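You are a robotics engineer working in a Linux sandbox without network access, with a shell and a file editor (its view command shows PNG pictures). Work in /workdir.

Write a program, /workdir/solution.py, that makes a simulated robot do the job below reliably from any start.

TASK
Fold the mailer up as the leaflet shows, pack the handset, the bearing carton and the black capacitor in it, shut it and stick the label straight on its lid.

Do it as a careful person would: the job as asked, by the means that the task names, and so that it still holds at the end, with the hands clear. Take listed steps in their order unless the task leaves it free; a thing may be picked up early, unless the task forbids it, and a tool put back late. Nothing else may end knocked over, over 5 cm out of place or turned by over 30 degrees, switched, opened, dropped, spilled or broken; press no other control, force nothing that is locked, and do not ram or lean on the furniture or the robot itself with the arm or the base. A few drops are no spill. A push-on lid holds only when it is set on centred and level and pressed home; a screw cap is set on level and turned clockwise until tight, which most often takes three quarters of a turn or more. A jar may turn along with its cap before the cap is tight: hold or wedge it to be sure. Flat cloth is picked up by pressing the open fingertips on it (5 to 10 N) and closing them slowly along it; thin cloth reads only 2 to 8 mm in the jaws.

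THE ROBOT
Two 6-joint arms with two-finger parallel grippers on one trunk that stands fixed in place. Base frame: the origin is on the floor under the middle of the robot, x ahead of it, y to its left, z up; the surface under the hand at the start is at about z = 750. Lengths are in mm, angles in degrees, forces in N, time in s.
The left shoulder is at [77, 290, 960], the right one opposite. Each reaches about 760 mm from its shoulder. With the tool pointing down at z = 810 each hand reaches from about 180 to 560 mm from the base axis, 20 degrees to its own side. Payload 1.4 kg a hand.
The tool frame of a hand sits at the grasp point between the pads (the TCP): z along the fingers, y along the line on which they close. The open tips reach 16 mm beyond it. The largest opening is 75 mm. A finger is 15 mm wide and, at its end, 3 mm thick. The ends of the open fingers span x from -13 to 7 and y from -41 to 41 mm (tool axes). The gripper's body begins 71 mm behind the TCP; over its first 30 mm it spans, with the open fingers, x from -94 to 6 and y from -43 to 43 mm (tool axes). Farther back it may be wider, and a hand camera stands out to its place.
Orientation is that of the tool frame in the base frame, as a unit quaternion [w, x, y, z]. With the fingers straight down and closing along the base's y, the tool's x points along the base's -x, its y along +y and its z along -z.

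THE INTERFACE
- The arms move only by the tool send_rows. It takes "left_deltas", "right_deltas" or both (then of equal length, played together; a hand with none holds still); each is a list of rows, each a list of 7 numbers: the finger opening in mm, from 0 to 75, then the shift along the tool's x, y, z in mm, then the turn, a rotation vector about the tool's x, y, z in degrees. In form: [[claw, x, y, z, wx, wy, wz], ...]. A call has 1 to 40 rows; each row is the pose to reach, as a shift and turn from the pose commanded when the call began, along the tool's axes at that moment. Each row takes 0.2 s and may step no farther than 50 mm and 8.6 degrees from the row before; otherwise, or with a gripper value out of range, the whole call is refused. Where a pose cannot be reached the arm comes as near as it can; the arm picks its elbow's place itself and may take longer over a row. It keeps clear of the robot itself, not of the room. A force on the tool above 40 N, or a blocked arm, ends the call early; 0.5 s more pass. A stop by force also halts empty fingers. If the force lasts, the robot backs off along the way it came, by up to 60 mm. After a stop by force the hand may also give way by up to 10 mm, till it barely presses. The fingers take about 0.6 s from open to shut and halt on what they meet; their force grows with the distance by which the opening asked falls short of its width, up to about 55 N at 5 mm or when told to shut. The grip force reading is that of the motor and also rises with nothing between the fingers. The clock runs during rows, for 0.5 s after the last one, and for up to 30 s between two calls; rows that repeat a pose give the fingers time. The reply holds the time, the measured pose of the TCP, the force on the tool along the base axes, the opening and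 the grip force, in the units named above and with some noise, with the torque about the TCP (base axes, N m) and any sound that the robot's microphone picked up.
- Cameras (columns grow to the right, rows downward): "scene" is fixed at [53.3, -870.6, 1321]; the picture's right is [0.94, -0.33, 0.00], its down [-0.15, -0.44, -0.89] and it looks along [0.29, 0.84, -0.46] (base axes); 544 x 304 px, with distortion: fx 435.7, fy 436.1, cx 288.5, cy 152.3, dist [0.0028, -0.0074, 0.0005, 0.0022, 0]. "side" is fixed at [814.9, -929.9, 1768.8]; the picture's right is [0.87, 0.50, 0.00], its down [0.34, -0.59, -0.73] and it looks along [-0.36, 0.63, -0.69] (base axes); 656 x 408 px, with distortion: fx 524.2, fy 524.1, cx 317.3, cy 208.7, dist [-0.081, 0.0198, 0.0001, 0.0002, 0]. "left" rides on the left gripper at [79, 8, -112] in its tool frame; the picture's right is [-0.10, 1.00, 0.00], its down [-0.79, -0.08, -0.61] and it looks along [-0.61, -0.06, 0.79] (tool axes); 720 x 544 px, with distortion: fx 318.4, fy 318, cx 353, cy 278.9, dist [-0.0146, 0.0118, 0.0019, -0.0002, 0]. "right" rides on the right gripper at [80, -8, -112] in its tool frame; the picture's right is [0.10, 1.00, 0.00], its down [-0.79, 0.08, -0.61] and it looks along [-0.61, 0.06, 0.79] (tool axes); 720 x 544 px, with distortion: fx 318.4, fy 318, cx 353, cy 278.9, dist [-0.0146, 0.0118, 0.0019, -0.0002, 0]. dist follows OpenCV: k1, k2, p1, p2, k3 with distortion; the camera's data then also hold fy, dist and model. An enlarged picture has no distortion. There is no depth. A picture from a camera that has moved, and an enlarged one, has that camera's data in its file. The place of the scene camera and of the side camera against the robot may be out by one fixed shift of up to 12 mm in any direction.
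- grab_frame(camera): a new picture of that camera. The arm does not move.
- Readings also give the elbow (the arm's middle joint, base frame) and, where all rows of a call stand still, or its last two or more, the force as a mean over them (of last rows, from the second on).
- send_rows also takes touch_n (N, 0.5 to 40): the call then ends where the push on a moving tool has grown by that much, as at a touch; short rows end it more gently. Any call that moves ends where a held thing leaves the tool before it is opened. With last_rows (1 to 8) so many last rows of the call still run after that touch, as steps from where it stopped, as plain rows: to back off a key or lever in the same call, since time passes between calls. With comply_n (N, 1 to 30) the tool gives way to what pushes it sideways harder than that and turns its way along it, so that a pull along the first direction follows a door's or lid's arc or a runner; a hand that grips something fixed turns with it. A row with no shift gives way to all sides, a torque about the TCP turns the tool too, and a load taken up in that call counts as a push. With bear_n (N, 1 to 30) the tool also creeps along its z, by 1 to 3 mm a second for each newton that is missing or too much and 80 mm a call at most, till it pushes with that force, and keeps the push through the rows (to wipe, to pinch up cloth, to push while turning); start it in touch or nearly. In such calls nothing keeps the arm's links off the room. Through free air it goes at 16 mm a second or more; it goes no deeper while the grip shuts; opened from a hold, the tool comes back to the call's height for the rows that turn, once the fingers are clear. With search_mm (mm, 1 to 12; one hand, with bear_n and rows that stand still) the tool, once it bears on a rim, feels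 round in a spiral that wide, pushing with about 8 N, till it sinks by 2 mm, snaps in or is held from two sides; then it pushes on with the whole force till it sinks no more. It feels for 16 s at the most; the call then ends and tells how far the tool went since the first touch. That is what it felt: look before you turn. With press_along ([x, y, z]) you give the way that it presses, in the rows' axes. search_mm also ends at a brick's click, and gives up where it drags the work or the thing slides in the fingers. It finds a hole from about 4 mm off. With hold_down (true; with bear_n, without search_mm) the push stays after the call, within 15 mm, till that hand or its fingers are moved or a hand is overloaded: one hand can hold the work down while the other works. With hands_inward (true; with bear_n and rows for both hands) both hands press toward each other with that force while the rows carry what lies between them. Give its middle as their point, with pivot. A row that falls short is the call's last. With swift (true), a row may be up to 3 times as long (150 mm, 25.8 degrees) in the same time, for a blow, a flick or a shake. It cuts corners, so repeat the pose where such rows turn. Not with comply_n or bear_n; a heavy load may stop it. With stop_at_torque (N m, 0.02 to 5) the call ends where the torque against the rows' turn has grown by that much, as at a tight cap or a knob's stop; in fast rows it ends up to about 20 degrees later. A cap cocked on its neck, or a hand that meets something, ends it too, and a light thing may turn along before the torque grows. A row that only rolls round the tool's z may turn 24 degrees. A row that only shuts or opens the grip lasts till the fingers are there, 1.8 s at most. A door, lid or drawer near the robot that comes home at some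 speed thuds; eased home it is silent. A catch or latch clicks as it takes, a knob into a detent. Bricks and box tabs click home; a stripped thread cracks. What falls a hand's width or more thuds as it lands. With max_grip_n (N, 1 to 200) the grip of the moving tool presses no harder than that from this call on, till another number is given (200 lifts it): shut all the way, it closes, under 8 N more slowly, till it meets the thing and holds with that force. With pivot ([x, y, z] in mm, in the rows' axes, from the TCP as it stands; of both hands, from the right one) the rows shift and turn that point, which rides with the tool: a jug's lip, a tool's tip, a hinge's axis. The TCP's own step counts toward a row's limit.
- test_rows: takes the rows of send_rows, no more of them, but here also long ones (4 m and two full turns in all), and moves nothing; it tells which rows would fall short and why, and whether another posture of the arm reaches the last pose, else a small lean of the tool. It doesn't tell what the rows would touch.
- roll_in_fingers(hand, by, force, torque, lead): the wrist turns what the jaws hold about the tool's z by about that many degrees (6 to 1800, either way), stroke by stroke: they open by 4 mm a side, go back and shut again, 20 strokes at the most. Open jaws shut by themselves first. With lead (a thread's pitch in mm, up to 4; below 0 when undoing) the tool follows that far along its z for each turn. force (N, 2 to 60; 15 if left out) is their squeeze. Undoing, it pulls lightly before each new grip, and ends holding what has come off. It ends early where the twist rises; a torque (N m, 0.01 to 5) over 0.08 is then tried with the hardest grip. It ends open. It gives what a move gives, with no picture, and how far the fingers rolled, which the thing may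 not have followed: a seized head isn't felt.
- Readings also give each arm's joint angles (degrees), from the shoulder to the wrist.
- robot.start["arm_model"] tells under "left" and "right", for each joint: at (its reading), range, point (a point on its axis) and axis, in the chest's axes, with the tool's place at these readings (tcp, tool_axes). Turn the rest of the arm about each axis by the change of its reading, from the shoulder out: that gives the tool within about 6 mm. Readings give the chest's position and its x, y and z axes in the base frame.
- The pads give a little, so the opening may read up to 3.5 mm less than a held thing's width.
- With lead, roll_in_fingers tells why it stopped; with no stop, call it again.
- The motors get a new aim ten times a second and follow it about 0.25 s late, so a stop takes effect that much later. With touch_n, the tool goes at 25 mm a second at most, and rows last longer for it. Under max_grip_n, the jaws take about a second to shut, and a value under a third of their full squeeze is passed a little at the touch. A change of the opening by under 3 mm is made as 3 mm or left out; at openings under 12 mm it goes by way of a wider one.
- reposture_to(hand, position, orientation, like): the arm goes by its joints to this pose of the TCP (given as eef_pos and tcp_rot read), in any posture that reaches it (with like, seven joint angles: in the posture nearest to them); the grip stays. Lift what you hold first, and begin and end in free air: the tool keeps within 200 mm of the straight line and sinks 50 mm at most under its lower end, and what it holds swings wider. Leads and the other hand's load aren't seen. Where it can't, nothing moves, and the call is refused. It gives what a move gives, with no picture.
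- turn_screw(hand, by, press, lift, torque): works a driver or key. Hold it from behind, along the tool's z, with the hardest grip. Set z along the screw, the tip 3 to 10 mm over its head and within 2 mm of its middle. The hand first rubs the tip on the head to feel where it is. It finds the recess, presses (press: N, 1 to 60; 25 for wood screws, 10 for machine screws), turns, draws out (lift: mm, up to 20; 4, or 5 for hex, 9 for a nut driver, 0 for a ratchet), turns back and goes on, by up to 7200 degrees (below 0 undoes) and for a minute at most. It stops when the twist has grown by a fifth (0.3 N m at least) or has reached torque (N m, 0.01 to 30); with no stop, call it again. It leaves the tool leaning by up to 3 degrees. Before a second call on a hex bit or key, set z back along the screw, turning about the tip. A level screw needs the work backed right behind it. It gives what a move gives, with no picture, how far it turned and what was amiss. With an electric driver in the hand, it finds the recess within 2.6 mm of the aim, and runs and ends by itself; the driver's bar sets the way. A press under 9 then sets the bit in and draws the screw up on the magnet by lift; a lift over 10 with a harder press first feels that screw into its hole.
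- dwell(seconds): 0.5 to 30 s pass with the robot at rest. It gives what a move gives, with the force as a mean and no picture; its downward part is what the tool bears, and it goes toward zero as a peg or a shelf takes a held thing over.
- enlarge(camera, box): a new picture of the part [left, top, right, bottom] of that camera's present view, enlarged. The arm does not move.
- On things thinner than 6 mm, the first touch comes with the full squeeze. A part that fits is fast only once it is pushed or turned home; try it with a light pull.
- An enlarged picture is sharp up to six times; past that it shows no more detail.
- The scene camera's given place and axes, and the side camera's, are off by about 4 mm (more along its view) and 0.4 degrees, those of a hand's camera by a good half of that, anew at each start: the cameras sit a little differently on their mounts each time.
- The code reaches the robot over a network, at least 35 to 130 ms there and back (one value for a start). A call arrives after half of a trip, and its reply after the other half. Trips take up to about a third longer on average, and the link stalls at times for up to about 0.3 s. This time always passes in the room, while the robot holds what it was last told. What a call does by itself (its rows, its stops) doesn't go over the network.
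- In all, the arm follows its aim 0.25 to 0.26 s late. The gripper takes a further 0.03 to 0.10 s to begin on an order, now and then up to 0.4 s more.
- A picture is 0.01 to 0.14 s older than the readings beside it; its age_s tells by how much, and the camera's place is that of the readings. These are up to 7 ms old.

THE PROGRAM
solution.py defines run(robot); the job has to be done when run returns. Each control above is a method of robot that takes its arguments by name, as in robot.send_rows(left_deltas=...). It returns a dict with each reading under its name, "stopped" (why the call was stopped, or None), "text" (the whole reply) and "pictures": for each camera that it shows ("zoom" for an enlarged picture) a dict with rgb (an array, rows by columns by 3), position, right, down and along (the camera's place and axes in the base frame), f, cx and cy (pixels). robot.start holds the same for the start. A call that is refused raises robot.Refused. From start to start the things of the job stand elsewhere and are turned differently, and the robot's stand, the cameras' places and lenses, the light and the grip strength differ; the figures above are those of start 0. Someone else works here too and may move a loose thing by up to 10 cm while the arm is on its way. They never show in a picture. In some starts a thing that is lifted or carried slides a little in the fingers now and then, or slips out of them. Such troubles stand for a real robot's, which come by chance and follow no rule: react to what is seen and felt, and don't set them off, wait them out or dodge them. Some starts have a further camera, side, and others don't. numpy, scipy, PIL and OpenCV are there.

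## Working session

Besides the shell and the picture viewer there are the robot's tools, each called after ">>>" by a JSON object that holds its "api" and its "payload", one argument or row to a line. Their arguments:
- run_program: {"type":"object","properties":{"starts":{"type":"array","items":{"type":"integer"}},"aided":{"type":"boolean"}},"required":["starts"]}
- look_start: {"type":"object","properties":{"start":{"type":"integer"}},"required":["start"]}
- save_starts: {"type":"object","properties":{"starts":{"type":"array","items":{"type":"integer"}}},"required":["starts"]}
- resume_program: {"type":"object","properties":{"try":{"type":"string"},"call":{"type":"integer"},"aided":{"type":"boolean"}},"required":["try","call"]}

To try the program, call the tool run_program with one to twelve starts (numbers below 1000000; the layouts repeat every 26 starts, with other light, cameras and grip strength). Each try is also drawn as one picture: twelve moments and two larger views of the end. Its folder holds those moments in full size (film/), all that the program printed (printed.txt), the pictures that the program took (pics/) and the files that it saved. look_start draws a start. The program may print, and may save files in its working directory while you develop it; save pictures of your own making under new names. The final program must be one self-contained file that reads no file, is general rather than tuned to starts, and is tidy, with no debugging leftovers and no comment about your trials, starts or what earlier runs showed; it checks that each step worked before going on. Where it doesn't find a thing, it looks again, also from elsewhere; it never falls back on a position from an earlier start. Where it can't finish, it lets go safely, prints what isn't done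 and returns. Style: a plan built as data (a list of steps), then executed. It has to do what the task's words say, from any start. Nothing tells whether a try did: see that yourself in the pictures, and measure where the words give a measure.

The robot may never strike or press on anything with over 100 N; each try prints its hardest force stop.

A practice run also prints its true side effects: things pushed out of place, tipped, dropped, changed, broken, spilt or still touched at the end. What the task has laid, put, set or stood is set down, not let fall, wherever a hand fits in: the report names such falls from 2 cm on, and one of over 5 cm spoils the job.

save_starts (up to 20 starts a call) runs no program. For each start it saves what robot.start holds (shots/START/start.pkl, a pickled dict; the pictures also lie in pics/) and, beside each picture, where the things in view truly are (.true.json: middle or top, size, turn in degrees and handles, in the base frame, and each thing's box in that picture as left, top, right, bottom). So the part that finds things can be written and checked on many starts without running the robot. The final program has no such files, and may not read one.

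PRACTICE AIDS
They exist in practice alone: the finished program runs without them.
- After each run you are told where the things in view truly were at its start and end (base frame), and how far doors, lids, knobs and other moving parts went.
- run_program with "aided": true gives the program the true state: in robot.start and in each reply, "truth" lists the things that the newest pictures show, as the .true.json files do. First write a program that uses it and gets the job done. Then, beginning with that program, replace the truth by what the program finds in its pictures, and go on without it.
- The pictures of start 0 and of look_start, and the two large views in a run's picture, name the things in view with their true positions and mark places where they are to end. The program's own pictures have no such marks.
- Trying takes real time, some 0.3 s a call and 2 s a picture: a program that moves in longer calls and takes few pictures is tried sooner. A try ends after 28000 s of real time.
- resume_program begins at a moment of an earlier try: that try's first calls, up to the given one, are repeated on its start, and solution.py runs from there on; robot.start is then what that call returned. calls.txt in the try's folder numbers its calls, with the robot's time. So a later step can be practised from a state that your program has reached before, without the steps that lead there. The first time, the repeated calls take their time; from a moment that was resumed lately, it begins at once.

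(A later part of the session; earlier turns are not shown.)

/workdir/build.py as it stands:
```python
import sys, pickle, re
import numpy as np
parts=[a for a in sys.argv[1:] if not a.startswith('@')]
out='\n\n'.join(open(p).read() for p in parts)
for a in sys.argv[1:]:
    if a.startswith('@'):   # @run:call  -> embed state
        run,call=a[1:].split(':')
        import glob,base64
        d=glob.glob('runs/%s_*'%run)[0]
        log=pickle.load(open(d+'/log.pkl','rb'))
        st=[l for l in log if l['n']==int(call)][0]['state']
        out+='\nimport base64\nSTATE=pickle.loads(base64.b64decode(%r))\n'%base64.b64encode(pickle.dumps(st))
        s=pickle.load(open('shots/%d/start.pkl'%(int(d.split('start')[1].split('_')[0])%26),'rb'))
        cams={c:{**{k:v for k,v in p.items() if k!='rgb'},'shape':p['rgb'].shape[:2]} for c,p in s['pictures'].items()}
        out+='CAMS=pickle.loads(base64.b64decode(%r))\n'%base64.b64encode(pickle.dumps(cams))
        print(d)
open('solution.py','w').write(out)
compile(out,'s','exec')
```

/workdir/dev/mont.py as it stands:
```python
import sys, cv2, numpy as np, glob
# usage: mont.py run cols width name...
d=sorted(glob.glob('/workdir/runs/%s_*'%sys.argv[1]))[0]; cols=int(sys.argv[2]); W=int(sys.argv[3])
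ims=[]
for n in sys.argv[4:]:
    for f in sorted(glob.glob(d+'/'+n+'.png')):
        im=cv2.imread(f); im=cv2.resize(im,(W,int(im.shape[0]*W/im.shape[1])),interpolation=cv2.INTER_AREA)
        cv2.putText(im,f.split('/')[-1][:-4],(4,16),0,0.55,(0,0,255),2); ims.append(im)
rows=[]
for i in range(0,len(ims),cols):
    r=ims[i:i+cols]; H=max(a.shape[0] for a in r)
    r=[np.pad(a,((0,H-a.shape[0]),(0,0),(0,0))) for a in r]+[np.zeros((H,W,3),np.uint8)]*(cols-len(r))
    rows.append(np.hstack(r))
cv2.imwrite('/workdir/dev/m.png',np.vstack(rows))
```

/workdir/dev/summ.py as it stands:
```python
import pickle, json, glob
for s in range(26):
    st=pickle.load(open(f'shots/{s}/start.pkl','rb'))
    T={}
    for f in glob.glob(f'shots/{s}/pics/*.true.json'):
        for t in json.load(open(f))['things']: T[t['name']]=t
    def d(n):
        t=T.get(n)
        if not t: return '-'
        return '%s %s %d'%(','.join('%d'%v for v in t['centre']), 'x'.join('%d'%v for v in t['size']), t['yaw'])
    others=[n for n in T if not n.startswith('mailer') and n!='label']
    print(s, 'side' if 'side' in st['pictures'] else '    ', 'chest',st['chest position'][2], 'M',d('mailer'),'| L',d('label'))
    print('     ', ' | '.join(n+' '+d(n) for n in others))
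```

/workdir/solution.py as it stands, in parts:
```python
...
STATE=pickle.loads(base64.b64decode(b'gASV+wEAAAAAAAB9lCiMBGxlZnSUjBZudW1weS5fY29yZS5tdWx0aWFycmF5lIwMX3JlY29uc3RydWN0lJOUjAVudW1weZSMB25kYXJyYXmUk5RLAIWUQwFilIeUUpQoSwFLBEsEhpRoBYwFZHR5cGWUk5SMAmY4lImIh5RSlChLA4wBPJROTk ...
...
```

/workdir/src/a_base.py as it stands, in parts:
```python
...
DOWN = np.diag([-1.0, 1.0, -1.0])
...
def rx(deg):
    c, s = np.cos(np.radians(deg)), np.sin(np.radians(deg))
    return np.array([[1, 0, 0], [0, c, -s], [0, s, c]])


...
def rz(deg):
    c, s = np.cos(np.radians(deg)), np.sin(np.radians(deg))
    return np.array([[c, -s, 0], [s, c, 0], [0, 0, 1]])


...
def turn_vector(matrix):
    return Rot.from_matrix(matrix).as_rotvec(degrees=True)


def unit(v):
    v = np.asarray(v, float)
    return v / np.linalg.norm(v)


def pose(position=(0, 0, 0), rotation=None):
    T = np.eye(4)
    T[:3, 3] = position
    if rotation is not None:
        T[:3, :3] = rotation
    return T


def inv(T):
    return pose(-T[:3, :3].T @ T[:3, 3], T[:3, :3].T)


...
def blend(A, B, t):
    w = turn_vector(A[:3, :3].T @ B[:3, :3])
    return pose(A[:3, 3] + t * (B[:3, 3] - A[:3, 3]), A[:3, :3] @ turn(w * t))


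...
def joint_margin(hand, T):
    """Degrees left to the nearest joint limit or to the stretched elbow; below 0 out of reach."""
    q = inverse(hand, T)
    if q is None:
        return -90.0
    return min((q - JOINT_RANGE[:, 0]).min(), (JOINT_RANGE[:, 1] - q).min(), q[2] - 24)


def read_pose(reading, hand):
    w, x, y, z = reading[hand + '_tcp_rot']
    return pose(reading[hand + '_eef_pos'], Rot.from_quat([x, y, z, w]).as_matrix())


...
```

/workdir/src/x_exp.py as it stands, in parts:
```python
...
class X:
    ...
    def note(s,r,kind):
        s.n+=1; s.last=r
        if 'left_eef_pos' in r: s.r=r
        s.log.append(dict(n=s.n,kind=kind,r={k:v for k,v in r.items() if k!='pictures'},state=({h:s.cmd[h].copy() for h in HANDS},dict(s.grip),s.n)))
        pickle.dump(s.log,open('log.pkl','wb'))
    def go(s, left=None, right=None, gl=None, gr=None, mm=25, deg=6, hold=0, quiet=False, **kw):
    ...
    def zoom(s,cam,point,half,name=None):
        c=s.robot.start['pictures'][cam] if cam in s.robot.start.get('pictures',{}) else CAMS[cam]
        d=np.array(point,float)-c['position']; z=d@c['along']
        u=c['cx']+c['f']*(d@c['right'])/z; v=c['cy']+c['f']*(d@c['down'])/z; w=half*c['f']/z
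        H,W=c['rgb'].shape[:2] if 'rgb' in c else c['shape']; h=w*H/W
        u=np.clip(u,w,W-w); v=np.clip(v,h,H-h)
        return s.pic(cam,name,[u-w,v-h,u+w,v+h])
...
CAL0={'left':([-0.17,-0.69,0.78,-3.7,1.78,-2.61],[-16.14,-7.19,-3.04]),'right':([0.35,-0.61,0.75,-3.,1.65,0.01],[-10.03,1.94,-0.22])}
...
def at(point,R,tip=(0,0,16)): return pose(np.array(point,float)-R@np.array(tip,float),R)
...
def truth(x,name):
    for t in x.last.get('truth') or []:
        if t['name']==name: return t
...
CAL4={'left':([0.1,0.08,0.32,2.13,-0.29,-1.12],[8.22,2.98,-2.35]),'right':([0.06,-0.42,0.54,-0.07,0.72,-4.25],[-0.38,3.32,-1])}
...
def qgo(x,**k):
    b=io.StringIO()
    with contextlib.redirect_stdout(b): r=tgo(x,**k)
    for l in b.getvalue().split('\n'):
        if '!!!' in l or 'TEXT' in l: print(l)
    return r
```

>>> {"api": "resume_program", "payload": {
  "try": "018_start4",
  "call": 22,
  "aided": true
}}

```text
start 4: the program ran to its end; ended at 162 s after 41 calls; force stops 0; side effects: post bearing on the floor; post box is still touched; picture: runs/020_start4/film.png
truly, at the start (base frame, mm): mailer middle [437.0, 10.0, 763.0], turned -90.0 degrees; handset middle [420.0, 396.0, 770.0], turned -44.0 degrees; mailer inside top [441.0, 10.0, 764.0], turned -90.0 degrees; bearing carton middle [320.0, 214.0, 770.0], turned 106.0 degrees; black capacitor middle [486.0, 304.0, 771.0], turned -36.0 degrees; label middle [477.0, -310.0, 837.0], turned -90.0 degrees; mailer right front ear middle [352.0, -98.0, 763.0], turned to -0.0 degrees (shut 90.0, open 0.0); mailer front wall middle [350.0, 10.0, 763.0], turned to 0.0 degrees (shut 90.0, open 0.0); mailer left front ear middle [352.0, 118.0, 763.0], turned to -0.0 degrees (shut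 90.0, open 0.0); mailer left inner wall middle [437.0, 193.0, 763.0], turned to -0.0 degrees (shut 90.0, open 0.0); mailer left wall top middle [437.0, 160.0, 763.0], turned to -0.0 degrees (shut 90.0, open 0.0); mailer left outer wall middle [437.0, 127.0, 763.0], turned to 0.0 degrees (shut 90.0, open 0.0); mailer right outer wall middle [437.0, -107.0, 763.0], turned to 0.0 degrees (shut 90.0, open 0.0); mailer right wall top middle [437.0, -140.0, 763.0], turned to -0.0 degrees (shut 90.0, open 0.0); mailer right inner wall middle [437.0, -173.0, 763.0], turned to -0.0 degrees (shut 90.0, open 0.0); mailer left back ear middle [522.0, 118.0, 763.0], turned to 0.0 degrees (shut 90.0, open 0.0)
truly, at the end (base frame, mm): mailer middle [378.0, -19.0, 763.0], turned -81.0 degrees; handset middle [420.0, 396.0, 770.0], turned -44.0 degrees; mailer inside top [382.0, -19.0, 764.0], turned -81.0 degrees; black capacitor middle [486.0, 304.0, 771.0], turned -36.0 degrees; label middle [477.0, -310.0, 837.0], turned -90.0 degrees; mailer left front ear middle [278.0, 70.0, 777.0], turned to 34.2 degrees (shut 90.0, open 0.0); mailer front wall middle [293.0, -33.0, 763.0], turned to 0.5 degrees (shut 90.0, open 0.0); mailer right outer wall middle [396.0, -135.0, 763.0], turned to -0.0 degrees (shut 90.0, open 0.0); mailer right front ear middle [310.0, -139.0, 764.0], turned to 0.6 degrees (shut 90.0, open 0.0); mailer left outer wall middle [360.0, 96.0, 763.0], turned to 0.0 degrees (shut 90.0, open 0.0); mailer back wall middle [464.0, -6.0, 763.0], turned to -0.0 degrees (shut 90.0, open 0.0); mailer right wall top middle [401.0, -168.0, 763.0], turned to 0.0 degrees (shut 90.0, open 0.0); mailer left wall top middle [355.0, 129.0, 763.0], turned to -0.0 degrees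 (shut 90.0, open 0.0); mailer right back ear middle [479.0, -113.0, 763.0], turned to 0.7 degrees (shut 90.0, open 0.0); mailer left inner wall middle [350.0, 162.0, 763.0], turned to 0.0 degrees (shut 90.0, open 0.0); mailer right inner wall middle [406.0, -200.0, 763.0], turned to -0.0 degrees (shut 90.0, open 0.0)
truly, parts that move: mailer right front ear turns from 90 (shut) to 0 (open) degrees: -0 at the start, -0 to 0.6 on the way, 0.6 at the end; mailer front wall turns from 90 (shut) to 0 (open) degrees: 0 at the start, 0 to 1.8 on the way, 0.5 at the end; mailer left front ear turns from 90 (shut) to 0 (open) degrees: -0 at the start, -0 to 74.6 on the way, 34.2 at the end; mailer left inner wall turns from 90 (shut) to 0 (open) degrees: -0 at the start, -0 to -0 on the way, 0 at the end; mailer left wall top turns from 90 (shut) to 0 (open) degrees: -0 at the start, -0 to -0 on the way, -0 at the end; mailer left outer wall turns from 90 (shut) to 0 (open) degrees: 0 at the start, 0 to 0 on the way, 0 at the end; mailer right outer wall turns from 90 (shut) to 0 (open) degrees: 0 at the start, 0 to 0.7 on the way, -0 at the end; mailer right wall top turns from 90 (shut) to 0 (open) degrees: -0 at the start, -0 to -0 on the way, 0 at the end
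fold [('left front ear', 74.3), ('front wall', 1.8)]
free [('left front ear', 39.3), ('front wall', 1.1)]
10s [('left front ear', 38.7), ('front wall', 1.1)]
fold [('left front ear', 74.4), ('front wall', 0.6)]
free [('left front ear', 39.3), ('front wall', 0.5)]
10s [('left front ear', 39.3), ('front wall', 0.5)]
fold [('left front ear', 39.3), ('front wall', 0.5)]
free [('left front ear', 39.3), ('front wall', 0.5)]
10s [('left front ear', 39.3), ('front wall', 0.5)]
fold [('left front ear', 35.0), ('front wall', 0.5)]
free [('left front ear', 34.2), ('front wall', 0.5)]
10s [('left front ear', 34.2), ('front wall', 0.5)]
long [('left front ear', 34.2), ('front wall', 0.5)]
free [('left front ear', 34.2), ('front wall', 0.5)]
30s [('left front ear', 34.2), ('front wall', 0.5)]
```

```bash
cd /workdir; python3 dev/mont.py 020 3 520 'f*' 'g95' 'g125'; cat dev/lg.py; python3 dev/lg.py 020 22 45
```

```text
import sys,pickle,glob
exec(open('/workdir/src/a_base.py').read()); np.set_printoptions(precision=1,suppress=True,linewidth=200)
L=pickle.load(open(sorted(glob.glob('/workdir/runs/%s_*'%sys.argv[1]))[0]+'/log.pkl','rb'))
for l in L:
    if int(sys.argv[2])<=l['n']<=int(sys.argv[3]) and l['kind']=='rows':
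        for h in HANDS:
            T=read_pose(l['r'],h); print(l['n'],h[0],apply(T,(0,0,16)),'cmd',apply(l['state'][0][h],(0,0,16)),'F',l['r'][h+'_ft_force'])
24 l [280.8  53.5 833.9] cmd [288.1  49.3 839.6] F [0.5, 1.0, -0.2]
24 r [359.6 -46.4 768.1] cmd [355.6 -49.7 741. ] F [0.3, 0.2, 0.4]
27 l [289.9  82.2 824.4] cmd [288.5  82.8 823.3] F [-0.2, -0.4, 1.1]
27 r [359.7 -46.3 768.1] cmd [355.6 -49.7 741. ] F [0.1, -0.9, 0.4]
32 l [284.9  33.1 833.7] cmd [288.   31.3 833.8] F [0.0, 0.8, -0.2]
32 r [359.5 -46.3 767.9] cmd [355.6 -49.7 741. ] F [1.5, -0.5, 0.6]
35 l [290.4  70.1 834. ] cmd [288.4  71.  834.2] F [-0.3, -1.3, -0.3]
35 r [359.5 -46.3 767.9] cmd [355.6 -49.7 741. ] F [0.5, -0.4, 0.8]
40 l [286.1  21.9 824.1] cmd [287.9  20.5 822.5] F [-1.7, 1.2, 0.6]
40 r [359.6 -46.2 767.8] cmd [355.6 -49.7 741. ] F [0.4, -1.2, 1.2]
43 l [289.5  60.6 835.1] cmd [288.3  62.1 838.1] F [1.6, -0.5, -1.0]
43 r [359.7 -46.3 767.8] cmd [355.6 -49.7 741. ] F [0.2, -0.6, 1.0]
```

View /workdir/dev/m.png

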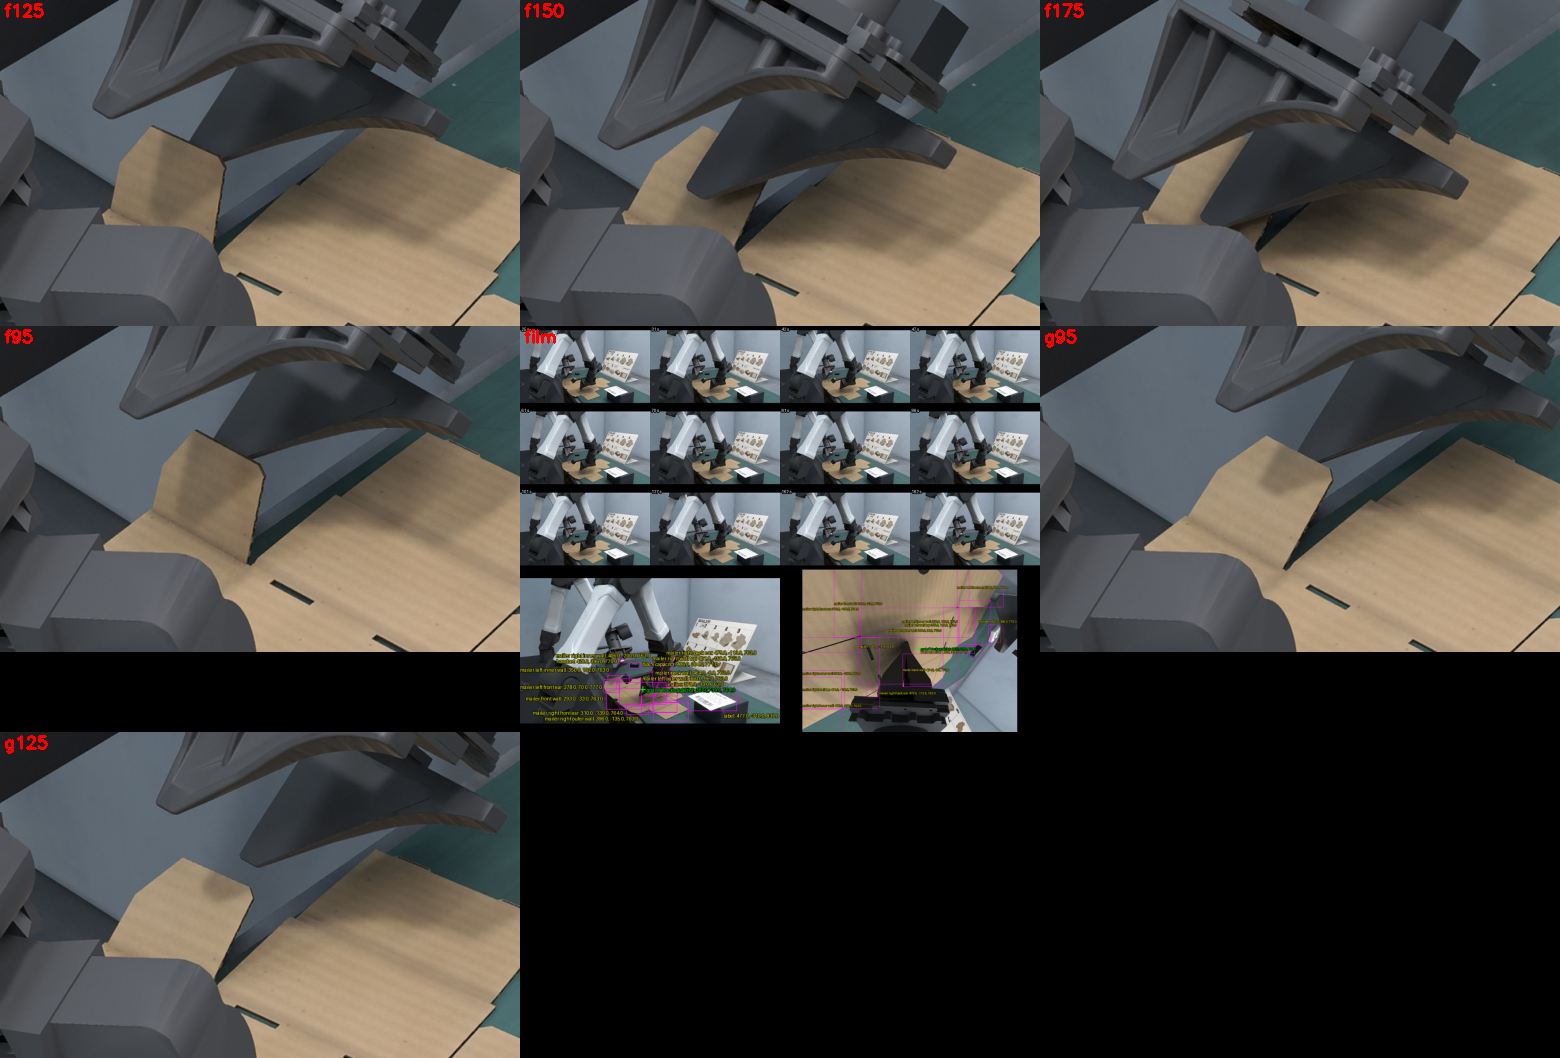

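```bash
cd /workdir; cat > exp/e12.py <<'E'
def run(robot):
    CAL0.update(CAL4)
    x=X(robot,STATE)
    x.cmd['right']=read_pose(x.r,'right')
    T=x.cmd['right'].copy(); T[2,3]-=30; x.go(right=T,mm=8)
    def look(n=None,tag=''):
        x.zoom('side',(310,90,790),120,n); t=[o for o in x.last['truth'] if 'now' in o and ('left front ear' in o['name'] or 'front wall' in o['name'])]
        print(tag,[(o['name'][7:],o['now']) for o in t],truth(x,'mailer') and truth(x,'mailer')['centre'])
    R=rx(-50)@DOWN; tip=(-1,38,16)
    P=lambda p,R=R,tip=tip: at(p,R,tip)
    arc=lambda a,r=33: P((292,83+r*np.cos(np.radians(a)),767+r*np.sin(np.radians(a))))
    now=70
    for a,b in ((95,30),(115,45),(135,60),(155,70),(180,85)):
        qgo(x,left=[arc(c) for c in np.arange(now,a+1,5)],mm=6); look('f%d'%a,'fold')
        qgo(x,left=[arc(c) for c in np.arange(a,b-1,-5)],mm=6); look('g%d'%a,'free'); now=b
    qgo(x,left=[arc(b) for b in np.arange(now,181,5)],mm=6); x.note(robot.dwell(seconds=20),'dwell'); look(None,'long')
    qgo(x,left=[arc(c) for c in np.arange(180,80,-5)],mm=6); look(None,'free')
    x.note(robot.dwell(seconds=30),'dwell'); look(None,'30s')
E
python3 build.py src/a_base.py src/x_exp.py exp/e12.py @018:22
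```

```text
runs/018_start4
```

>>> {"api": "resume_program", "payload": {
  "try": "018_start4",
  "call": 22,
  "aided": true
}}

```text
start 4: the program ran to its end; ended at 132 s after 41 calls; force stops 0; side effects: post bearing on the floor; post box is still touched; picture: runs/021_start4/film.png
truly, at the start (base frame, mm): mailer middle [437.0, 10.0, 763.0], turned -90.0 degrees; handset middle [420.0, 396.0, 770.0], turned -44.0 degrees; mailer inside top [441.0, 10.0, 764.0], turned -90.0 degrees; bearing carton middle [320.0, 214.0, 770.0], turned 106.0 degrees; black capacitor middle [486.0, 304.0, 771.0], turned -36.0 degrees; label middle [477.0, -310.0, 837.0], turned -90.0 degrees; mailer right front ear middle [352.0, -98.0, 763.0], turned to -0.0 degrees (shut 90.0, open 0.0); mailer front wall middle [350.0, 10.0, 763.0], turned to 0.0 degrees (shut 90.0, open 0.0); mailer left front ear middle [352.0, 118.0, 763.0], turned to -0.0 degrees (shut 90.0, open 0.0); mailer left inner wall middle [437.0, 193.0, 763.0], turned to -0.0 degrees (shut 90.0, open 0.0); mailer left wall top middle [437.0, 160.0, 763.0], turned to -0.0 degrees (shut 90.0, open 0.0); mailer left outer wall middle [437.0, 127.0, 763.0], turned to 0.0 degrees (shut 90.0, open 0.0); mailer right outer wall middle [437.0, -107.0, 763.0], turned to 0.0 degrees (shut 90.0, open 0.0); mailer right wall top middle [437.0, -140.0, 763.0], turned to -0.0 degrees (shut 90.0, open 0.0); mailer right inner wall middle [437.0, -173.0, 763.0], turned to -0.0 degrees (shut 90.0, open 0.0); mailer left back ear middle [522.0, 118.0, 763.0], turned to 0.0 degrees (shut 90.0, open 0.0)
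truly, at the end (base frame, mm): mailer middle [378.0, 4.0, 763.0], turned -87.0 degrees; handset middle [420.0, 396.0, 770.0], turned -44.0 degrees; mailer inside top [382.0, 4.0, 764.0], turned -87.0 degrees; black capacitor middle [486.0, 304.0, 771.0], turned -36.0 degrees; label middle [477.0, -310.0, 837.0], turned -90.0 degrees; mailer left front ear middle [288.0, 78.0, 787.0], turned to 101.3 degrees (shut 90.0, open 0.0); mailer right outer wall middle [384.0, -113.0, 763.0], turned to 0.3 degrees (shut 90.0, open 0.0); mailer right front ear middle [299.0, -109.0, 763.0], turned to 0.6 degrees (shut 90.0, open 0.0); mailer front wall middle [291.0, -1.0, 763.0], turned to -0.0 degrees (shut 90.0, open 0.0); mailer right wall top middle [386.0, -146.0, 763.0], turned to 0.0 degrees (shut 90.0, open 0.0); mailer right back ear middle [469.0, -99.0, 763.0], turned to 0.7 degrees (shut 90.0, open 0.0); mailer left outer wall middle [371.0, 121.0, 763.0], turned to 0.0 degrees (shut 90.0, open 0.0); mailer back wall middle [465.0, 9.0, 763.0], turned to -0.0 degrees (shut 90.0, open 0.0); mailer right inner wall middle [388.0, -179.0, 763.0], turned to -0.0 degrees (shut 90.0, open 0.0); mailer left wall top middle [370.0, 154.0, 763.0], turned to -0.0 degrees (shut 90.0, open 0.0); mailer left inner wall middle [368.0, 187.0, 763.0], turned to 0.0 degrees (shut 90.0, open 0.0)
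truly, parts that move: mailer right front ear turns from 90 (shut) to 0 (open) degrees: -0 at the start, -0 to 0.6 on the way, 0.6 at the end; mailer front wall turns from 90 (shut) to 0 (open) degrees: 0 at the start, 0 to 1.2 on the way, -0 at the end; mailer left front ear turns from 90 (shut) to 0 (open) degrees: -0 at the start, -0 to 168.2 on the way, 101.3 at the end; mailer left inner wall turns from 90 (shut) to 0 (open) degrees: -0 at the start, -0 to -0 on the way, 0 at the end; mailer left wall top turns from 90 (shut) to 0 (open) degrees: -0 at the start, -0 to -0 on the way, -0 at the end; mailer left outer wall turns from 90 (shut) to 0 (open) degrees: 0 at the start, 0 to 0 on the way, 0 at the end; mailer right outer wall turns from 90 (shut) to 0 (open) degrees: 0 at the start, 0 to 0.7 on the way, 0.3 at the end; mailer right wall top turns from 90 (shut) to 0 (open) degrees: -0 at the start, -0 to -0 on the way, 0 at the end
24 t27 r [361.4 -53.4 778.2] err [ 1.6  1.9 26.8] [ 2.7  0.7 -0.3] F [-3.5 -7.3 14.6] w 0.0
fold [('left front ear', 87.7), ('front wall', 1.2)] [377.0, 1.0, 763.0]
free [('left front ear', 44.2), ('front wall', 1.1)] [377.0, 2.0, 763.0]
fold [('left front ear', 104.3), ('front wall', 0.3)] [377.0, 2.0, 763.0]
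free [('left front ear', 57.0), ('front wall', 0.3)] [377.0, 2.0, 763.0]
fold [('left front ear', 122.1), ('front wall', -0.0)] [377.0, 2.0, 763.0]
free [('left front ear', 68.7), ('front wall', -0.0)] [377.0, 2.0, 763.0]
fold [('left front ear', 141.1), ('front wall', -0.0)] [377.0, 2.0, 763.0]
free [('left front ear', 75.5), ('front wall', -0.0)] [377.0, 2.0, 763.0]
fold [('left front ear', 166.7), ('front wall', -0.0)] [378.0, 2.0, 763.0]
free [('left front ear', 90.3), ('front wall', -0.0)] [378.0, 3.0, 763.0]
long [('left front ear', 168.2), ('front wall', -0.0)] [378.0, 3.0, 763.0]
free [('left front ear', 101.4), ('front wall', -0.0)] [378.0, 3.0, 763.0]
30s [('left front ear', 101.3), ('front wall', -0.0)] [378.0, 4.0, 763.0]
```

```bash
cd /workdir
cat > exp/e12.py <<'E'
def run(robot):
    CAL0.update(CAL4)
    x=X(robot,STATE)
    x.cmd['right']=read_pose(x.r,'right')
    T=x.cmd['right'].copy(); T[2,3]-=30; x.go(right=T,mm=8)
    def look(n=None,tag=''):
        x.zoom('side',(310,90,790),120,n); t=[o for o in x.last['truth'] if 'now' in o and ('left front ear' in o['name'])]
        print(tag,'t%.0f'%x.r['clock'],[(o['now']) for o in t],end=' | ')
    R=rx(-50)@DOWN; tip=(-1,38,16)
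    P=lambda p,R=R,tip=tip: at(p,R,tip)
    arc=lambda a,r=33: P((292,83+r*np.cos(np.radians(a)),767+r*np.sin(np.radians(a))))
    now=70
    for w in (0,5,10,20,30,60,120):
        qgo(x,left=[arc(c) for c in np.arange(now,136,13)],mm=12)
        while w>0: x.note(robot.dwell(seconds=min(w,30)),'dwell'); w-=30
        look(None,'fold')
        qgo(x,left=[arc(c) for c in np.arange(135,56,-13)],mm=12); look(None,'free'); now=57; print()
    for i in range(3): x.note(robot.dwell(seconds=30),'dwell'); look(None,'rest')
E
python3 build.py src/a_base.py src/x_exp.py exp/e12.py @018:22
```

```text
runs/018_start4
```

>>> {"api": "resume_program", "payload": {
  "try": "018_start4",
  "call": 22,
  "aided": true
}}

```text
start 4: the program ran to its end; ended at 403 s after 60 calls; force stops 0; side effects: post bearing on the floor; post box is still touched; picture: runs/022_start4/film.png
truly, at the start (base frame, mm): mailer middle [437.0, 10.0, 763.0], turned -90.0 degrees; handset middle [420.0, 396.0, 770.0], turned -44.0 degrees; mailer inside top [441.0, 10.0, 764.0], turned -90.0 degrees; bearing carton middle [320.0, 214.0, 770.0], turned 106.0 degrees; black capacitor middle [486.0, 304.0, 771.0], turned -36.0 degrees; label middle [477.0, -310.0, 837.0], turned -90.0 degrees; mailer right front ear middle [352.0, -98.0, 763.0], turned to -0.0 degrees (shut 90.0, open 0.0); mailer front wall middle [350.0, 10.0, 763.0], turned to 0.0 degrees (shut 90.0, open 0.0); mailer left front ear middle [352.0, 118.0, 763.0], turned to -0.0 degrees (shut 90.0, open 0.0); mailer left inner wall middle [437.0, 193.0, 763.0], turned to -0.0 degrees (shut 90.0, open 0.0); mailer left wall top middle [437.0, 160.0, 763.0], turned to -0.0 degrees (shut 90.0,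 open 0.0); mailer left outer wall middle [437.0, 127.0, 763.0], turned to 0.0 degrees (shut 90.0, open 0.0); mailer right outer wall middle [437.0, -107.0, 763.0], turned to 0.0 degrees (shut 90.0, open 0.0); mailer right wall top middle [437.0, -140.0, 763.0], turned to -0.0 degrees (shut 90.0, open 0.0); mailer right inner wall middle [437.0, -173.0, 763.0], turned to -0.0 degrees (shut 90.0, open 0.0); mailer left back ear middle [522.0, 118.0, 763.0], turned to 0.0 degrees (shut 90.0, open 0.0)
truly, at the end (base frame, mm): mailer middle [379.0, 8.0, 763.0], turned -87.0 degrees; handset middle [421.0, 398.0, 770.0], turned -44.0 degrees; mailer inside top [383.0, 8.0, 764.0], turned -87.0 degrees; black capacitor middle [487.0, 305.0, 771.0], turned -36.0 degrees; label middle [477.0, -308.0, 837.0], turned -90.0 degrees; mailer left front ear middle [289.0, 92.0, 787.0], turned to 77.5 degrees (shut 90.0, open 0.0); mailer right outer wall middle [386.0, -109.0, 763.0], turned to 0.2 degrees (shut 90.0, open 0.0); mailer right front ear middle [300.0, -105.0, 763.0], turned to 0.6 degrees (shut 90.0, open 0.0); mailer front wall middle [293.0, 3.0, 763.0], turned to -0.0 degrees (shut 90.0, open 0.0); mailer right wall top middle [387.0, -142.0, 763.0], turned to -0.0 degrees (shut 90.0, open 0.0); mailer left outer wall middle [373.0, 125.0, 763.0], turned to 0.0 degrees (shut 90.0, open 0.0); mailer right back ear middle [470.0, -95.0, 763.0], turned to 0.6 degrees (shut 90.0, open 0.0); mailer back wall middle [466.0, 13.0, 763.0], turned to -0.0 degrees (shut 90.0, open 0.0); mailer left wall top middle [371.0, 158.0, 763.0], turned to -0.0 degrees (shut 90.0, open 0.0); mailer right inner wall middle [389.0, -175.0, 763.0], turned to -0.0 degrees (shut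 90.0, open 0.0); mailer left inner wall middle [369.0, 191.0, 763.0], turned to 0.0 degrees (shut 90.0, open 0.0)
truly, parts that move: mailer right front ear turns from 90 (shut) to 0 (open) degrees: -0 at the start, -0 to 0.6 on the way, 0.6 at the end; mailer front wall turns from 90 (shut) to 0 (open) degrees: 0 at the start, 0 to 1.2 on the way, -0 at the end; mailer left front ear turns from 90 (shut) to 0 (open) degrees: -0 at the start, -0 to 130.6 on the way, 77.5 at the end; mailer left inner wall turns from 90 (shut) to 0 (open) degrees: -0 at the start, -0 to -0 on the way, 0 at the end; mailer left wall top turns from 90 (shut) to 0 (open) degrees: -0 at the start, -0 to -0 on the way, -0 at the end; mailer left outer wall turns from 90 (shut) to 0 (open) degrees: 0 at the start, 0 to 0 on the way, 0 at the end; mailer right outer wall turns from 90 (shut) to 0 (open) degrees: 0 at the start, 0 to 0.7 on the way, 0.2 at the end; mailer right wall top turns from 90 (shut) to 0 (open) degrees: -0 at the start, -0 to -0 on the way, -0 at the end
24 t27 r [361.4 -53.4 778.2] err [ 1.6  1.9 26.8] [ 2.7  0.7 -0.3] F [-3.5 -7.3 14.6] w 0.0
fold t29 [122.9] | free t32 [64.1] | 
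fold t39 [122.4] | free t42 [71.2] | 
fold t55 [125.3] | free t57 [74.1] | 
fold t80 [125.3] | free t82 [74.1] | 
fold t115 [125.6] | free t118 [74.3] | 
fold t181 [127.3] | free t183 [75.4] | 
fold t308 [130.6] | free t311 [77.5] | 
rest t341 [77.5] | rest t372 [77.5] | rest t403 [77.5] |
```

```bash
cd /workdir
cat > exp/e13.py <<'E'
def run(robot):
    x=X(robot)
    c=robot.start['pictures']['scene']; C=np.array(c['position'])
    x.go(left=pose((300,330,1000),DOWN))
    p=np.array([330,-200,960.]); d=unit(p+[30,0,90]-C)
    xx=-unit(np.cross(d,[0,0,1])); R=np.c_[xx,d,np.cross(xx,d)]
    x.go(right=pose(p,R),gr=0,hold=3)
    x.zoom('scene',p+[20,0,60],200,'side0'); x.zoom('scene',p+[30,0,30],90,'side1')
    x.go(right=pose(p,R@rz(90)),hold=3)
    x.zoom('scene',p+[0,0,60],200,'edge0'); x.go(gr=75,hold=4); x.zoom('scene',p+[0,0,60],200,'edge1')
    x.go(right=pose((300,-100,1000),DOWN),gr=0)
    def test(T0,T1,n=36):
        Ts=[blend(x.cmd['right'],T0,k/4) for k in (1,2,3,4)]+[blend(T0,T1,(k+1)/n) for k in range(n)]
        D=[inv(x.cmd['right'])@T for T in Ts]
        r=robot.test_rows(right_deltas=[[0.,*map(float,d[:3,3]),*map(float,turn_vector(d[:3,:3]))] for d in D])
        print(T0[:3,3],T1[:3,3],'minmargin',[round(joint_margin('right',T)) for T in Ts[3::6]],r['text'][:330])
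    R=rx(40)@rz(180)@DOWN
    for z in (770,820,870):
      for R in (rx(40)@DOWN, rx(50)@rz(90)@DOWN):
        test(pose((270,-30,z),R),pose((90,-30,z),R))
E
python3 build.py src/a_base.py src/x_exp.py exp/e13.py; python3 dev/summ.py 2>/dev/null | head -40
```

```text
0 side chest 960.0 M 337,-90,763 171x112x2 -90 | L 377,-410,837 100x100x0 -90
      handset 257,289,770 36x88x17 30 | bearing carton 340,298,770 44x44x17 -171 | black capacitor 414,258,771 55x30x18 12
1 side chest 960.0 M 387,-48,763 171x112x2 -90 | L 427,-368,837 100x100x0 -90
      handset 478,202,770 36x88x17 -55 | bearing carton 275,178,770 44x44x17 119 | black capacitor 408,295,771 55x30x18 101 | label feeder 460,-368,799 120x118x75 -90 | new armature 519,-760,828 41x41x136 -90
2 side chest 960.0 M 437,60,763 171x112x2 -90 | L 477,-260,837 100x100x0 -90
      handset 535,362,770 36x88x17 74 | bearing carton 411,329,770 44x44x17 -4 | black capacitor 346,245,771 55x30x18 -116
3 side chest 959.9 M 337,-40,763 171x112x2 -90 | L 377,-360,837 100x100x0 -90
      handset 355,317,770 36x88x17 -95 | bearing carton 239,178,770 44x44x17 86 | black capacitor 239,320,771 55x30x18 -56 | label feeder 410,-360,799 120x118x75 -90
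4 side chest 960.0 M 437,10,763 171x112x2 -90 | L 477,-310,837 100x100x0 -90
      handset 420,396,770 36x88x17 -44 | bearing carton 320,214,770 44x44x17 106 | black capacitor 486,304,771 55x30x18 -36
5 side chest 960.1 M 387,-90,763 171x112x2 -90 | L 427,-410,837 100x100x0 -90
      handset 264,234,770 36x88x17 -167 | bearing carton 278,113,770 44x44x17 102 | black capacitor 389,250,771 55x30x18 103
6 side chest 959.9 M 387,60,763 171x112x2 -90 | L 427,-260,837 100x100x0 -90
      handset 479,408,770 36x88x17 -83 | bearing carton 259,366,770 44x44x17 -27 | black capacitor 326,442,771 55x30x18 18 | label feeder 460,-260,799 120x118x75 -90
7 side chest 959.8 M 324,-119,763 171x112x2 -74 | L 377,-410,837 100x100x0 -90
      handset 429,160,770 36x88x17 -55 | bearing carton 404,250,770 44x44x17 -71 | black capacitor 237,289,771 55x30x18 93
8 side chest 960.0 M 437,-40,763 171x112x2 -90 | L 477,-360,837 100x100x0 -90
      handset 471,241,770 36x88x17 -63 | bearing carton 366,227,770 44x44x17 -124 | black capacitor 369,316,771 55x30x18 -37
9 side chest 960.1 M 487,10,763 171x112x2 -90 | L 527,-310,837 100x100x0 -90
      handset 569,306,770 36x88x17 -87 | bearing carton 369,386,770 44x44x17 125 | black capacitor 472,387,771 55x30x18 -39 | label feeder 560,-310,799 120x118x75 -90
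10 side chest 960.0 M 465,-100,763 171x112x2 -54 | L 477,-410,837 100x100x0 -90
      handset 456,294,770 36x88x17 -12 | bearing carton 353,157,770 44x44x17 -61 | black capacitor 438,197,771 55x30x18 -100 | label feeder 510,-410,799 120x118x75 -90
11 side chest 960.1 M 337,60,763 171x112x2 -90 | L 377,-260,837 100x100x0 -90
      handset 429,310,770 36x88x17 -55 | bearing carton 250,394,770 44x44x17 -24 | black capacitor 382,426,771 55x30x18 103 | packing board 419,60,756 880x440x12 -90
12 side chest 960.0 M 468,-72,763 171x112x2 -161 | L 427,-460,837 100x100x0 -90
      handset 482,153,770 36x88x17 61 | bearing carton 261,174,770 44x44x17 91 | black capacitor 294,61,771 55x30x18 -172 | packing board 469,-140,756 880x440x12 -90
13 side chest 960.0 M 387,-40,763 171x112x2 -90 | L 427,-360,837 100x100x0 -90
      handset 440,227,770 36x88x17 -10 | bearing carton 280,280,770 44x44x17 50 | black capacitor 284,148,771 55x30x18 138 | packing board 469,-40,756 880x440x12 -90
14 side chest 960.1 M 437,10,763 171x112x2 -90 | L 477,-310,837 100x100x0 -90
      handset 478,259,770 36x88x17 -87 | bearing carton 455,382,770 44x44x17 52 | black capacitor 354,382,771 55x30x18 125 | label feeder 510,-310,799 120x118x75 -90 | new armature 569,-710,828 41x41x136 -90
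15 side chest 959.8 M 387,-40,763 171x112x2 -90 | L 427,-360,837 100x100x0 -90
      handset 304,232,770 36x88x17 106 | bearing carton 451,298,770 44x44x17 -87 | black capacitor 283,326,771 55x30x18 129
16 side chest 960.0 M 387,-40,763 171x112x2 -90 | L 427,-360,837 100x100x0 -90
      handset 330,334,770 36x88x17 -56 | bearing carton 475,218,770 44x44x17 87 | black capacitor 490,286,771 55x30x18 67 | packing board 469,-40,756 880x440x12 -90
17 side chest 960.0 M 387,10,763 171x112x2 -90 | L 427,-310,837 100x100x0 -90
      handset 431,287,770 36x88x17 3 | bearing carton 259,199,770 44x44x17 -111 | black capacitor 472,187,771 55x30x18 -180 | label feeder 460,-310,799 120x118x75 -90 | packing board 469,10,756 880x440x12 -90
18 side chest 960.1 M 387,10,763 171x112x2 -90 | L 427,-310,837 100x100x0 -90
      handset 479,260,770 36x88x17 -55 | bearing carton 272,365,770 44x44x17 15 | black capacitor 281,225,771 55x30x18 5
19 side chest 960.0 M 437,-90,763 171x112x2 -90 | L 477,-410,837 100x100x0 -90
      handset 433,202,770 36x88x17 -135 | bearing carton 314,151,770 44x44x17 -101 | black capacitor 448,286,771 55x30x18 -33
```

>>> {"api": "run_program", "payload": {
  "starts": [0],
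  "aided": true
}}

```text
start 0: the program ran to its end; ended at 16 s after 20 calls; force stops 0; side effects: none; picture: runs/023_start0/film.png
truly, at the start (base frame, mm): mailer middle [337.0, -90.0, 763.0], turned -90.0 degrees; handset middle [257.0, 289.0, 770.0], turned 30.0 degrees; mailer inside top [341.0, -90.0, 764.0], turned -90.0 degrees; bearing carton middle [340.0, 298.0, 770.0], turned -171.0 degrees; black capacitor middle [414.0, 258.0, 771.0], turned 12.0 degrees; label middle [377.0, -410.0, 837.0], turned -90.0 degrees; mailer left inner wall middle [337.0, 93.0, 763.0], turned to -0.0 degrees (shut 90.0, open 0.0); mailer left wall top middle [337.0, 60.0, 763.0], turned to -0.0 degrees (shut 90.0, open 0.0); mailer left outer wall middle [337.0, 27.0, 763.0], turned to 0.0 degrees (shut 90.0, open 0.0); mailer left front ear middle [252.0, 18.0, 763.0], turned to -0.0 degrees (shut 90.0, open 0.0); mailer front wall middle [250.0, -90.0, 763.0], turned to 0.0 degrees (shut 90.0, open 0.0); mailer left back ear middle [422.0, 18.0, 763.0], turned to 0.0 degrees (shut 90.0, open 0.0); mailer right front ear middle [252.0, -198.0, 763.0], turned to -0.0 degrees (shut 90.0, open 0.0); mailer right outer wall middle [337.0, -207.0, 763.0], turned to 0.0 degrees (shut 90.0, open 0.0); mailer right wall top middle [337.0, -240.0, 763.0], turned to -0.0 degrees (shut 90.0, open 0.0); mailer back wall middle [424.0, -90.0, 763.0], turned to -0.0 degrees (shut 90.0, open 0.0)
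truly, at the end (base frame, mm): mailer middle [337.0, -90.0, 763.0], turned -90.0 degrees; handset middle [257.0, 289.0, 770.0], turned 30.0 degrees; mailer inside top [341.0, -90.0, 764.0], turned -90.0 degrees; bearing carton middle [340.0, 298.0, 770.0], turned -171.0 degrees; black capacitor middle [414.0, 258.0, 771.0], turned 12.0 degrees; label middle [377.0, -410.0, 837.0], turned -90.0 degrees; mailer front wall middle [250.0, -90.0, 763.0], turned to 0.0 degrees (shut 90.0, open 0.0); mailer right front ear middle [252.0, -198.0, 763.0], turned to -0.0 degrees (shut 90.0, open 0.0); mailer right outer wall middle [337.0, -207.0, 763.0], turned to 0.0 degrees (shut 90.0, open 0.0); mailer left front ear middle [252.0, 18.0, 763.0], turned to -0.0 degrees (shut 90.0, open 0.0); mailer right wall top middle [337.0, -240.0, 763.0], turned to -0.0 degrees (shut 90.0, open 0.0); mailer back wall middle [424.0, -90.0, 763.0], turned to -0.0 degrees (shut 90.0, open 0.0); mailer left outer wall middle [337.0, 27.0, 763.0], turned to 0.0 degrees (shut 90.0, open 0.0); packing board middle [419.0, -90.0, 756.0], turned -90.0 degrees; mailer right back ear middle [422.0, -198.0, 763.0], turned to 0.0 degrees (shut 90.0, open 0.0); mailer right inner wall middle [337.0, -273.0, 763.0], turned to -0.0 degrees (shut 90.0, open 0.0)
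truly, parts that move: mailer left inner wall turns from 90 (shut) to 0 (open) degrees: -0 at the start, -0 to -0 on the way, -0 at the end; mailer left wall top turns from 90 (shut) to 0 (open) degrees: -0 at the start, -0 to -0 on the way, -0 at the end; mailer left outer wall turns from 90 (shut) to 0 (open) degrees: 0 at the start, 0 to 0 on the way, 0 at the end; mailer left front ear turns from 90 (shut) to 0 (open) degrees: -0 at the start, -0 to -0 on the way, -0 at the end; mailer front wall turns from 90 (shut) to 0 (open) degrees: 0 at the start, 0 to 0 on the way, 0 at the end; mailer left back ear turns from 90 (shut) to 0 (open) degrees: 0 at the start, 0 to 0 on the way, 0 at the end; mailer right front ear turns from 90 (shut) to 0 (open) degrees: -0 at the start, -0 to -0 on the way, -0 at the end; mailer right outer wall turns from 90 (shut) to 0 (open) degrees: 0 at the start, 0 to 0 on the way, 0 at the end
3.6, 138.9])]
  TEXT test 7 right hand would fall short: row 13, 14, 15, 16, 17, 18 (row 13: joint 4, 6 at its end (1 is at the shoulder); short by 2.0 mm and 7.0 degrees; no clear posture reaches the last pose from here)
8 t8 r [ 332.3 -201.7  958.6] err [ 2.3 -1.7 -1.4] [ 2.8  6.3 17.9] F [ 1.4 -1.   0.6] w 0.0
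!!! margin right -20.882371967259644 [array([ 22.5,  10.3,  97.4,  87.4, 103.6, 138.9])]
11 t11 r [ 330.9 -202.1  958. ] err [ 0.9 -2.1 -2. ] [ 2.7  6.4 17.8] F [1.4 0.2 0.1] w 74.7
!!! margin right -15.475019259508173 [array([ 23. ,  10. ,  97.1,  86.9, 103.7, 133.5])]
14 t15 r [ 276.9 -118.6 1008.4] err [-23.1 -18.6   8.4] [ 2.6  5.6 17.4] F [-2.5 -2.3 -2.3] w 0.0
[270. -30. 770.] [ 90. -30. 770.] minmargin [39, 33, 26, 20, 15, 10, 7] right hand would fall short: row 12, 13, 14, 15, 16, 17, 18, 19, 20, 21, 22, 23, 24, 25, 26, 27, 28, 29, 30, 31, 32, 33, 34, 35, 36, 37, 38, 39, 40 (row 12: the arm would meet the robot's body; short by 8.0 mm and 0.0 degrees; no clear posture reaches the last pose from here)
[270. -30. 770.] [ 90. -30. 770.] minmargin [28, 22, 17, 12, 8, 5, 3] right hand would fall short: row 9, 10, 11, 12, 13, 14, 15, 16, 17, 18, 19, 20, 21, 22, 23, 24, 25, 26, 27, 28, 29, 30, 31, 32, 33, 34, 35, 36, 37, 38, 39, 40 (row 9: the arm would meet the robot's body; short by 6.0 mm and 0.0 degrees; no clear posture reaches the last pose from here)
[270. -30. 820.] [ 90. -30. 820.] minmargin [41, 34, 28, 22, 17, 12, 9] right hand would fall short: row 12, 13, 14, 15, 16, 17, 18, 19, 20, 21, 22, 23, 24, 25, 26, 27, 28, 29, 30, 31, 32, 33, 34, 35, 36, 37, 38, 39, 40 (row 12: the arm would meet the robot's body; short by 7.0 mm and 0.0 degrees; no clear posture reaches the last pose from here)
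[270. -30. 820.] [ 90. -30. 820.] minmargin [30, 24, 19, 14, 10, 7, 5] right hand would fall short: row 13, 14, 15, 16, 17, 18, 19, 20, 21, 22, 23, 24, 25, 26, 27, 28, 29, 30, 31, 32, 33, 34, 35, 36, 37, 38, 39, 40 (row 13: the arm would meet the robot's body; short by 8.0 mm and 0.0 degrees; no clear posture reaches the last pose from here)
[270. -30. 870.] [ 90. -30. 870.] minmargin [45, 38, 32, 27, 22, 18, 15] every row is in reach
[270. -30. 870.] [ 90. -30. 870.] minmargin [35, 29, 24, 20, 17, 14, 12] right hand would fall short: row 39, 40 (row 39: the arm would meet the robot's body; short by 4.0 mm and 0.0 degrees; no clear posture reaches the last pose from here; it does with the tool turned by [-11.0, 3.0, 10.0] degrees about the base axes)
```

```bash
cd /workdir; python3 dev/mont.py 023 2 816 side0 side1 edge0 edge1; python3 - <<'E'
import cv2,numpy as np
ims=[cv2.imread('shots/%d/pics/000_side.png'%s) if __import__('os').path.exists('shots/%d/pics/000_side.png'%s) else None for s in (0,3,4,9)]
import glob; print(glob.glob('shots/0/*'),glob.glob('shots/0/pics/*'))
ims=[cv2.resize(i,(820,510)) for i in ims if i is not None]
cv2.imwrite('dev/n.png',np.vstack([np.hstack(ims[:2]),np.hstack(ims[2:4])]))
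E
```

```text
['shots/0/start.pkl', 'shots/0/pics'] ['shots/0/pics/000_scene.png', 'shots/0/pics/000_left.json', 'shots/0/pics/000_left.png', 'shots/0/pics/000_side.true.json', 'shots/0/pics/000_scene.json', 'shots/0/pics/000_scene.true.json', 'shots/0/pics/000_right.true.json', 'shots/0/pics/000_right.png', 'shots/0/pics/000_left.true.json', 'shots/0/pics/000_side.json', 'shots/0/pics/000_right.json', 'shots/0/pics/000_side.png']
```

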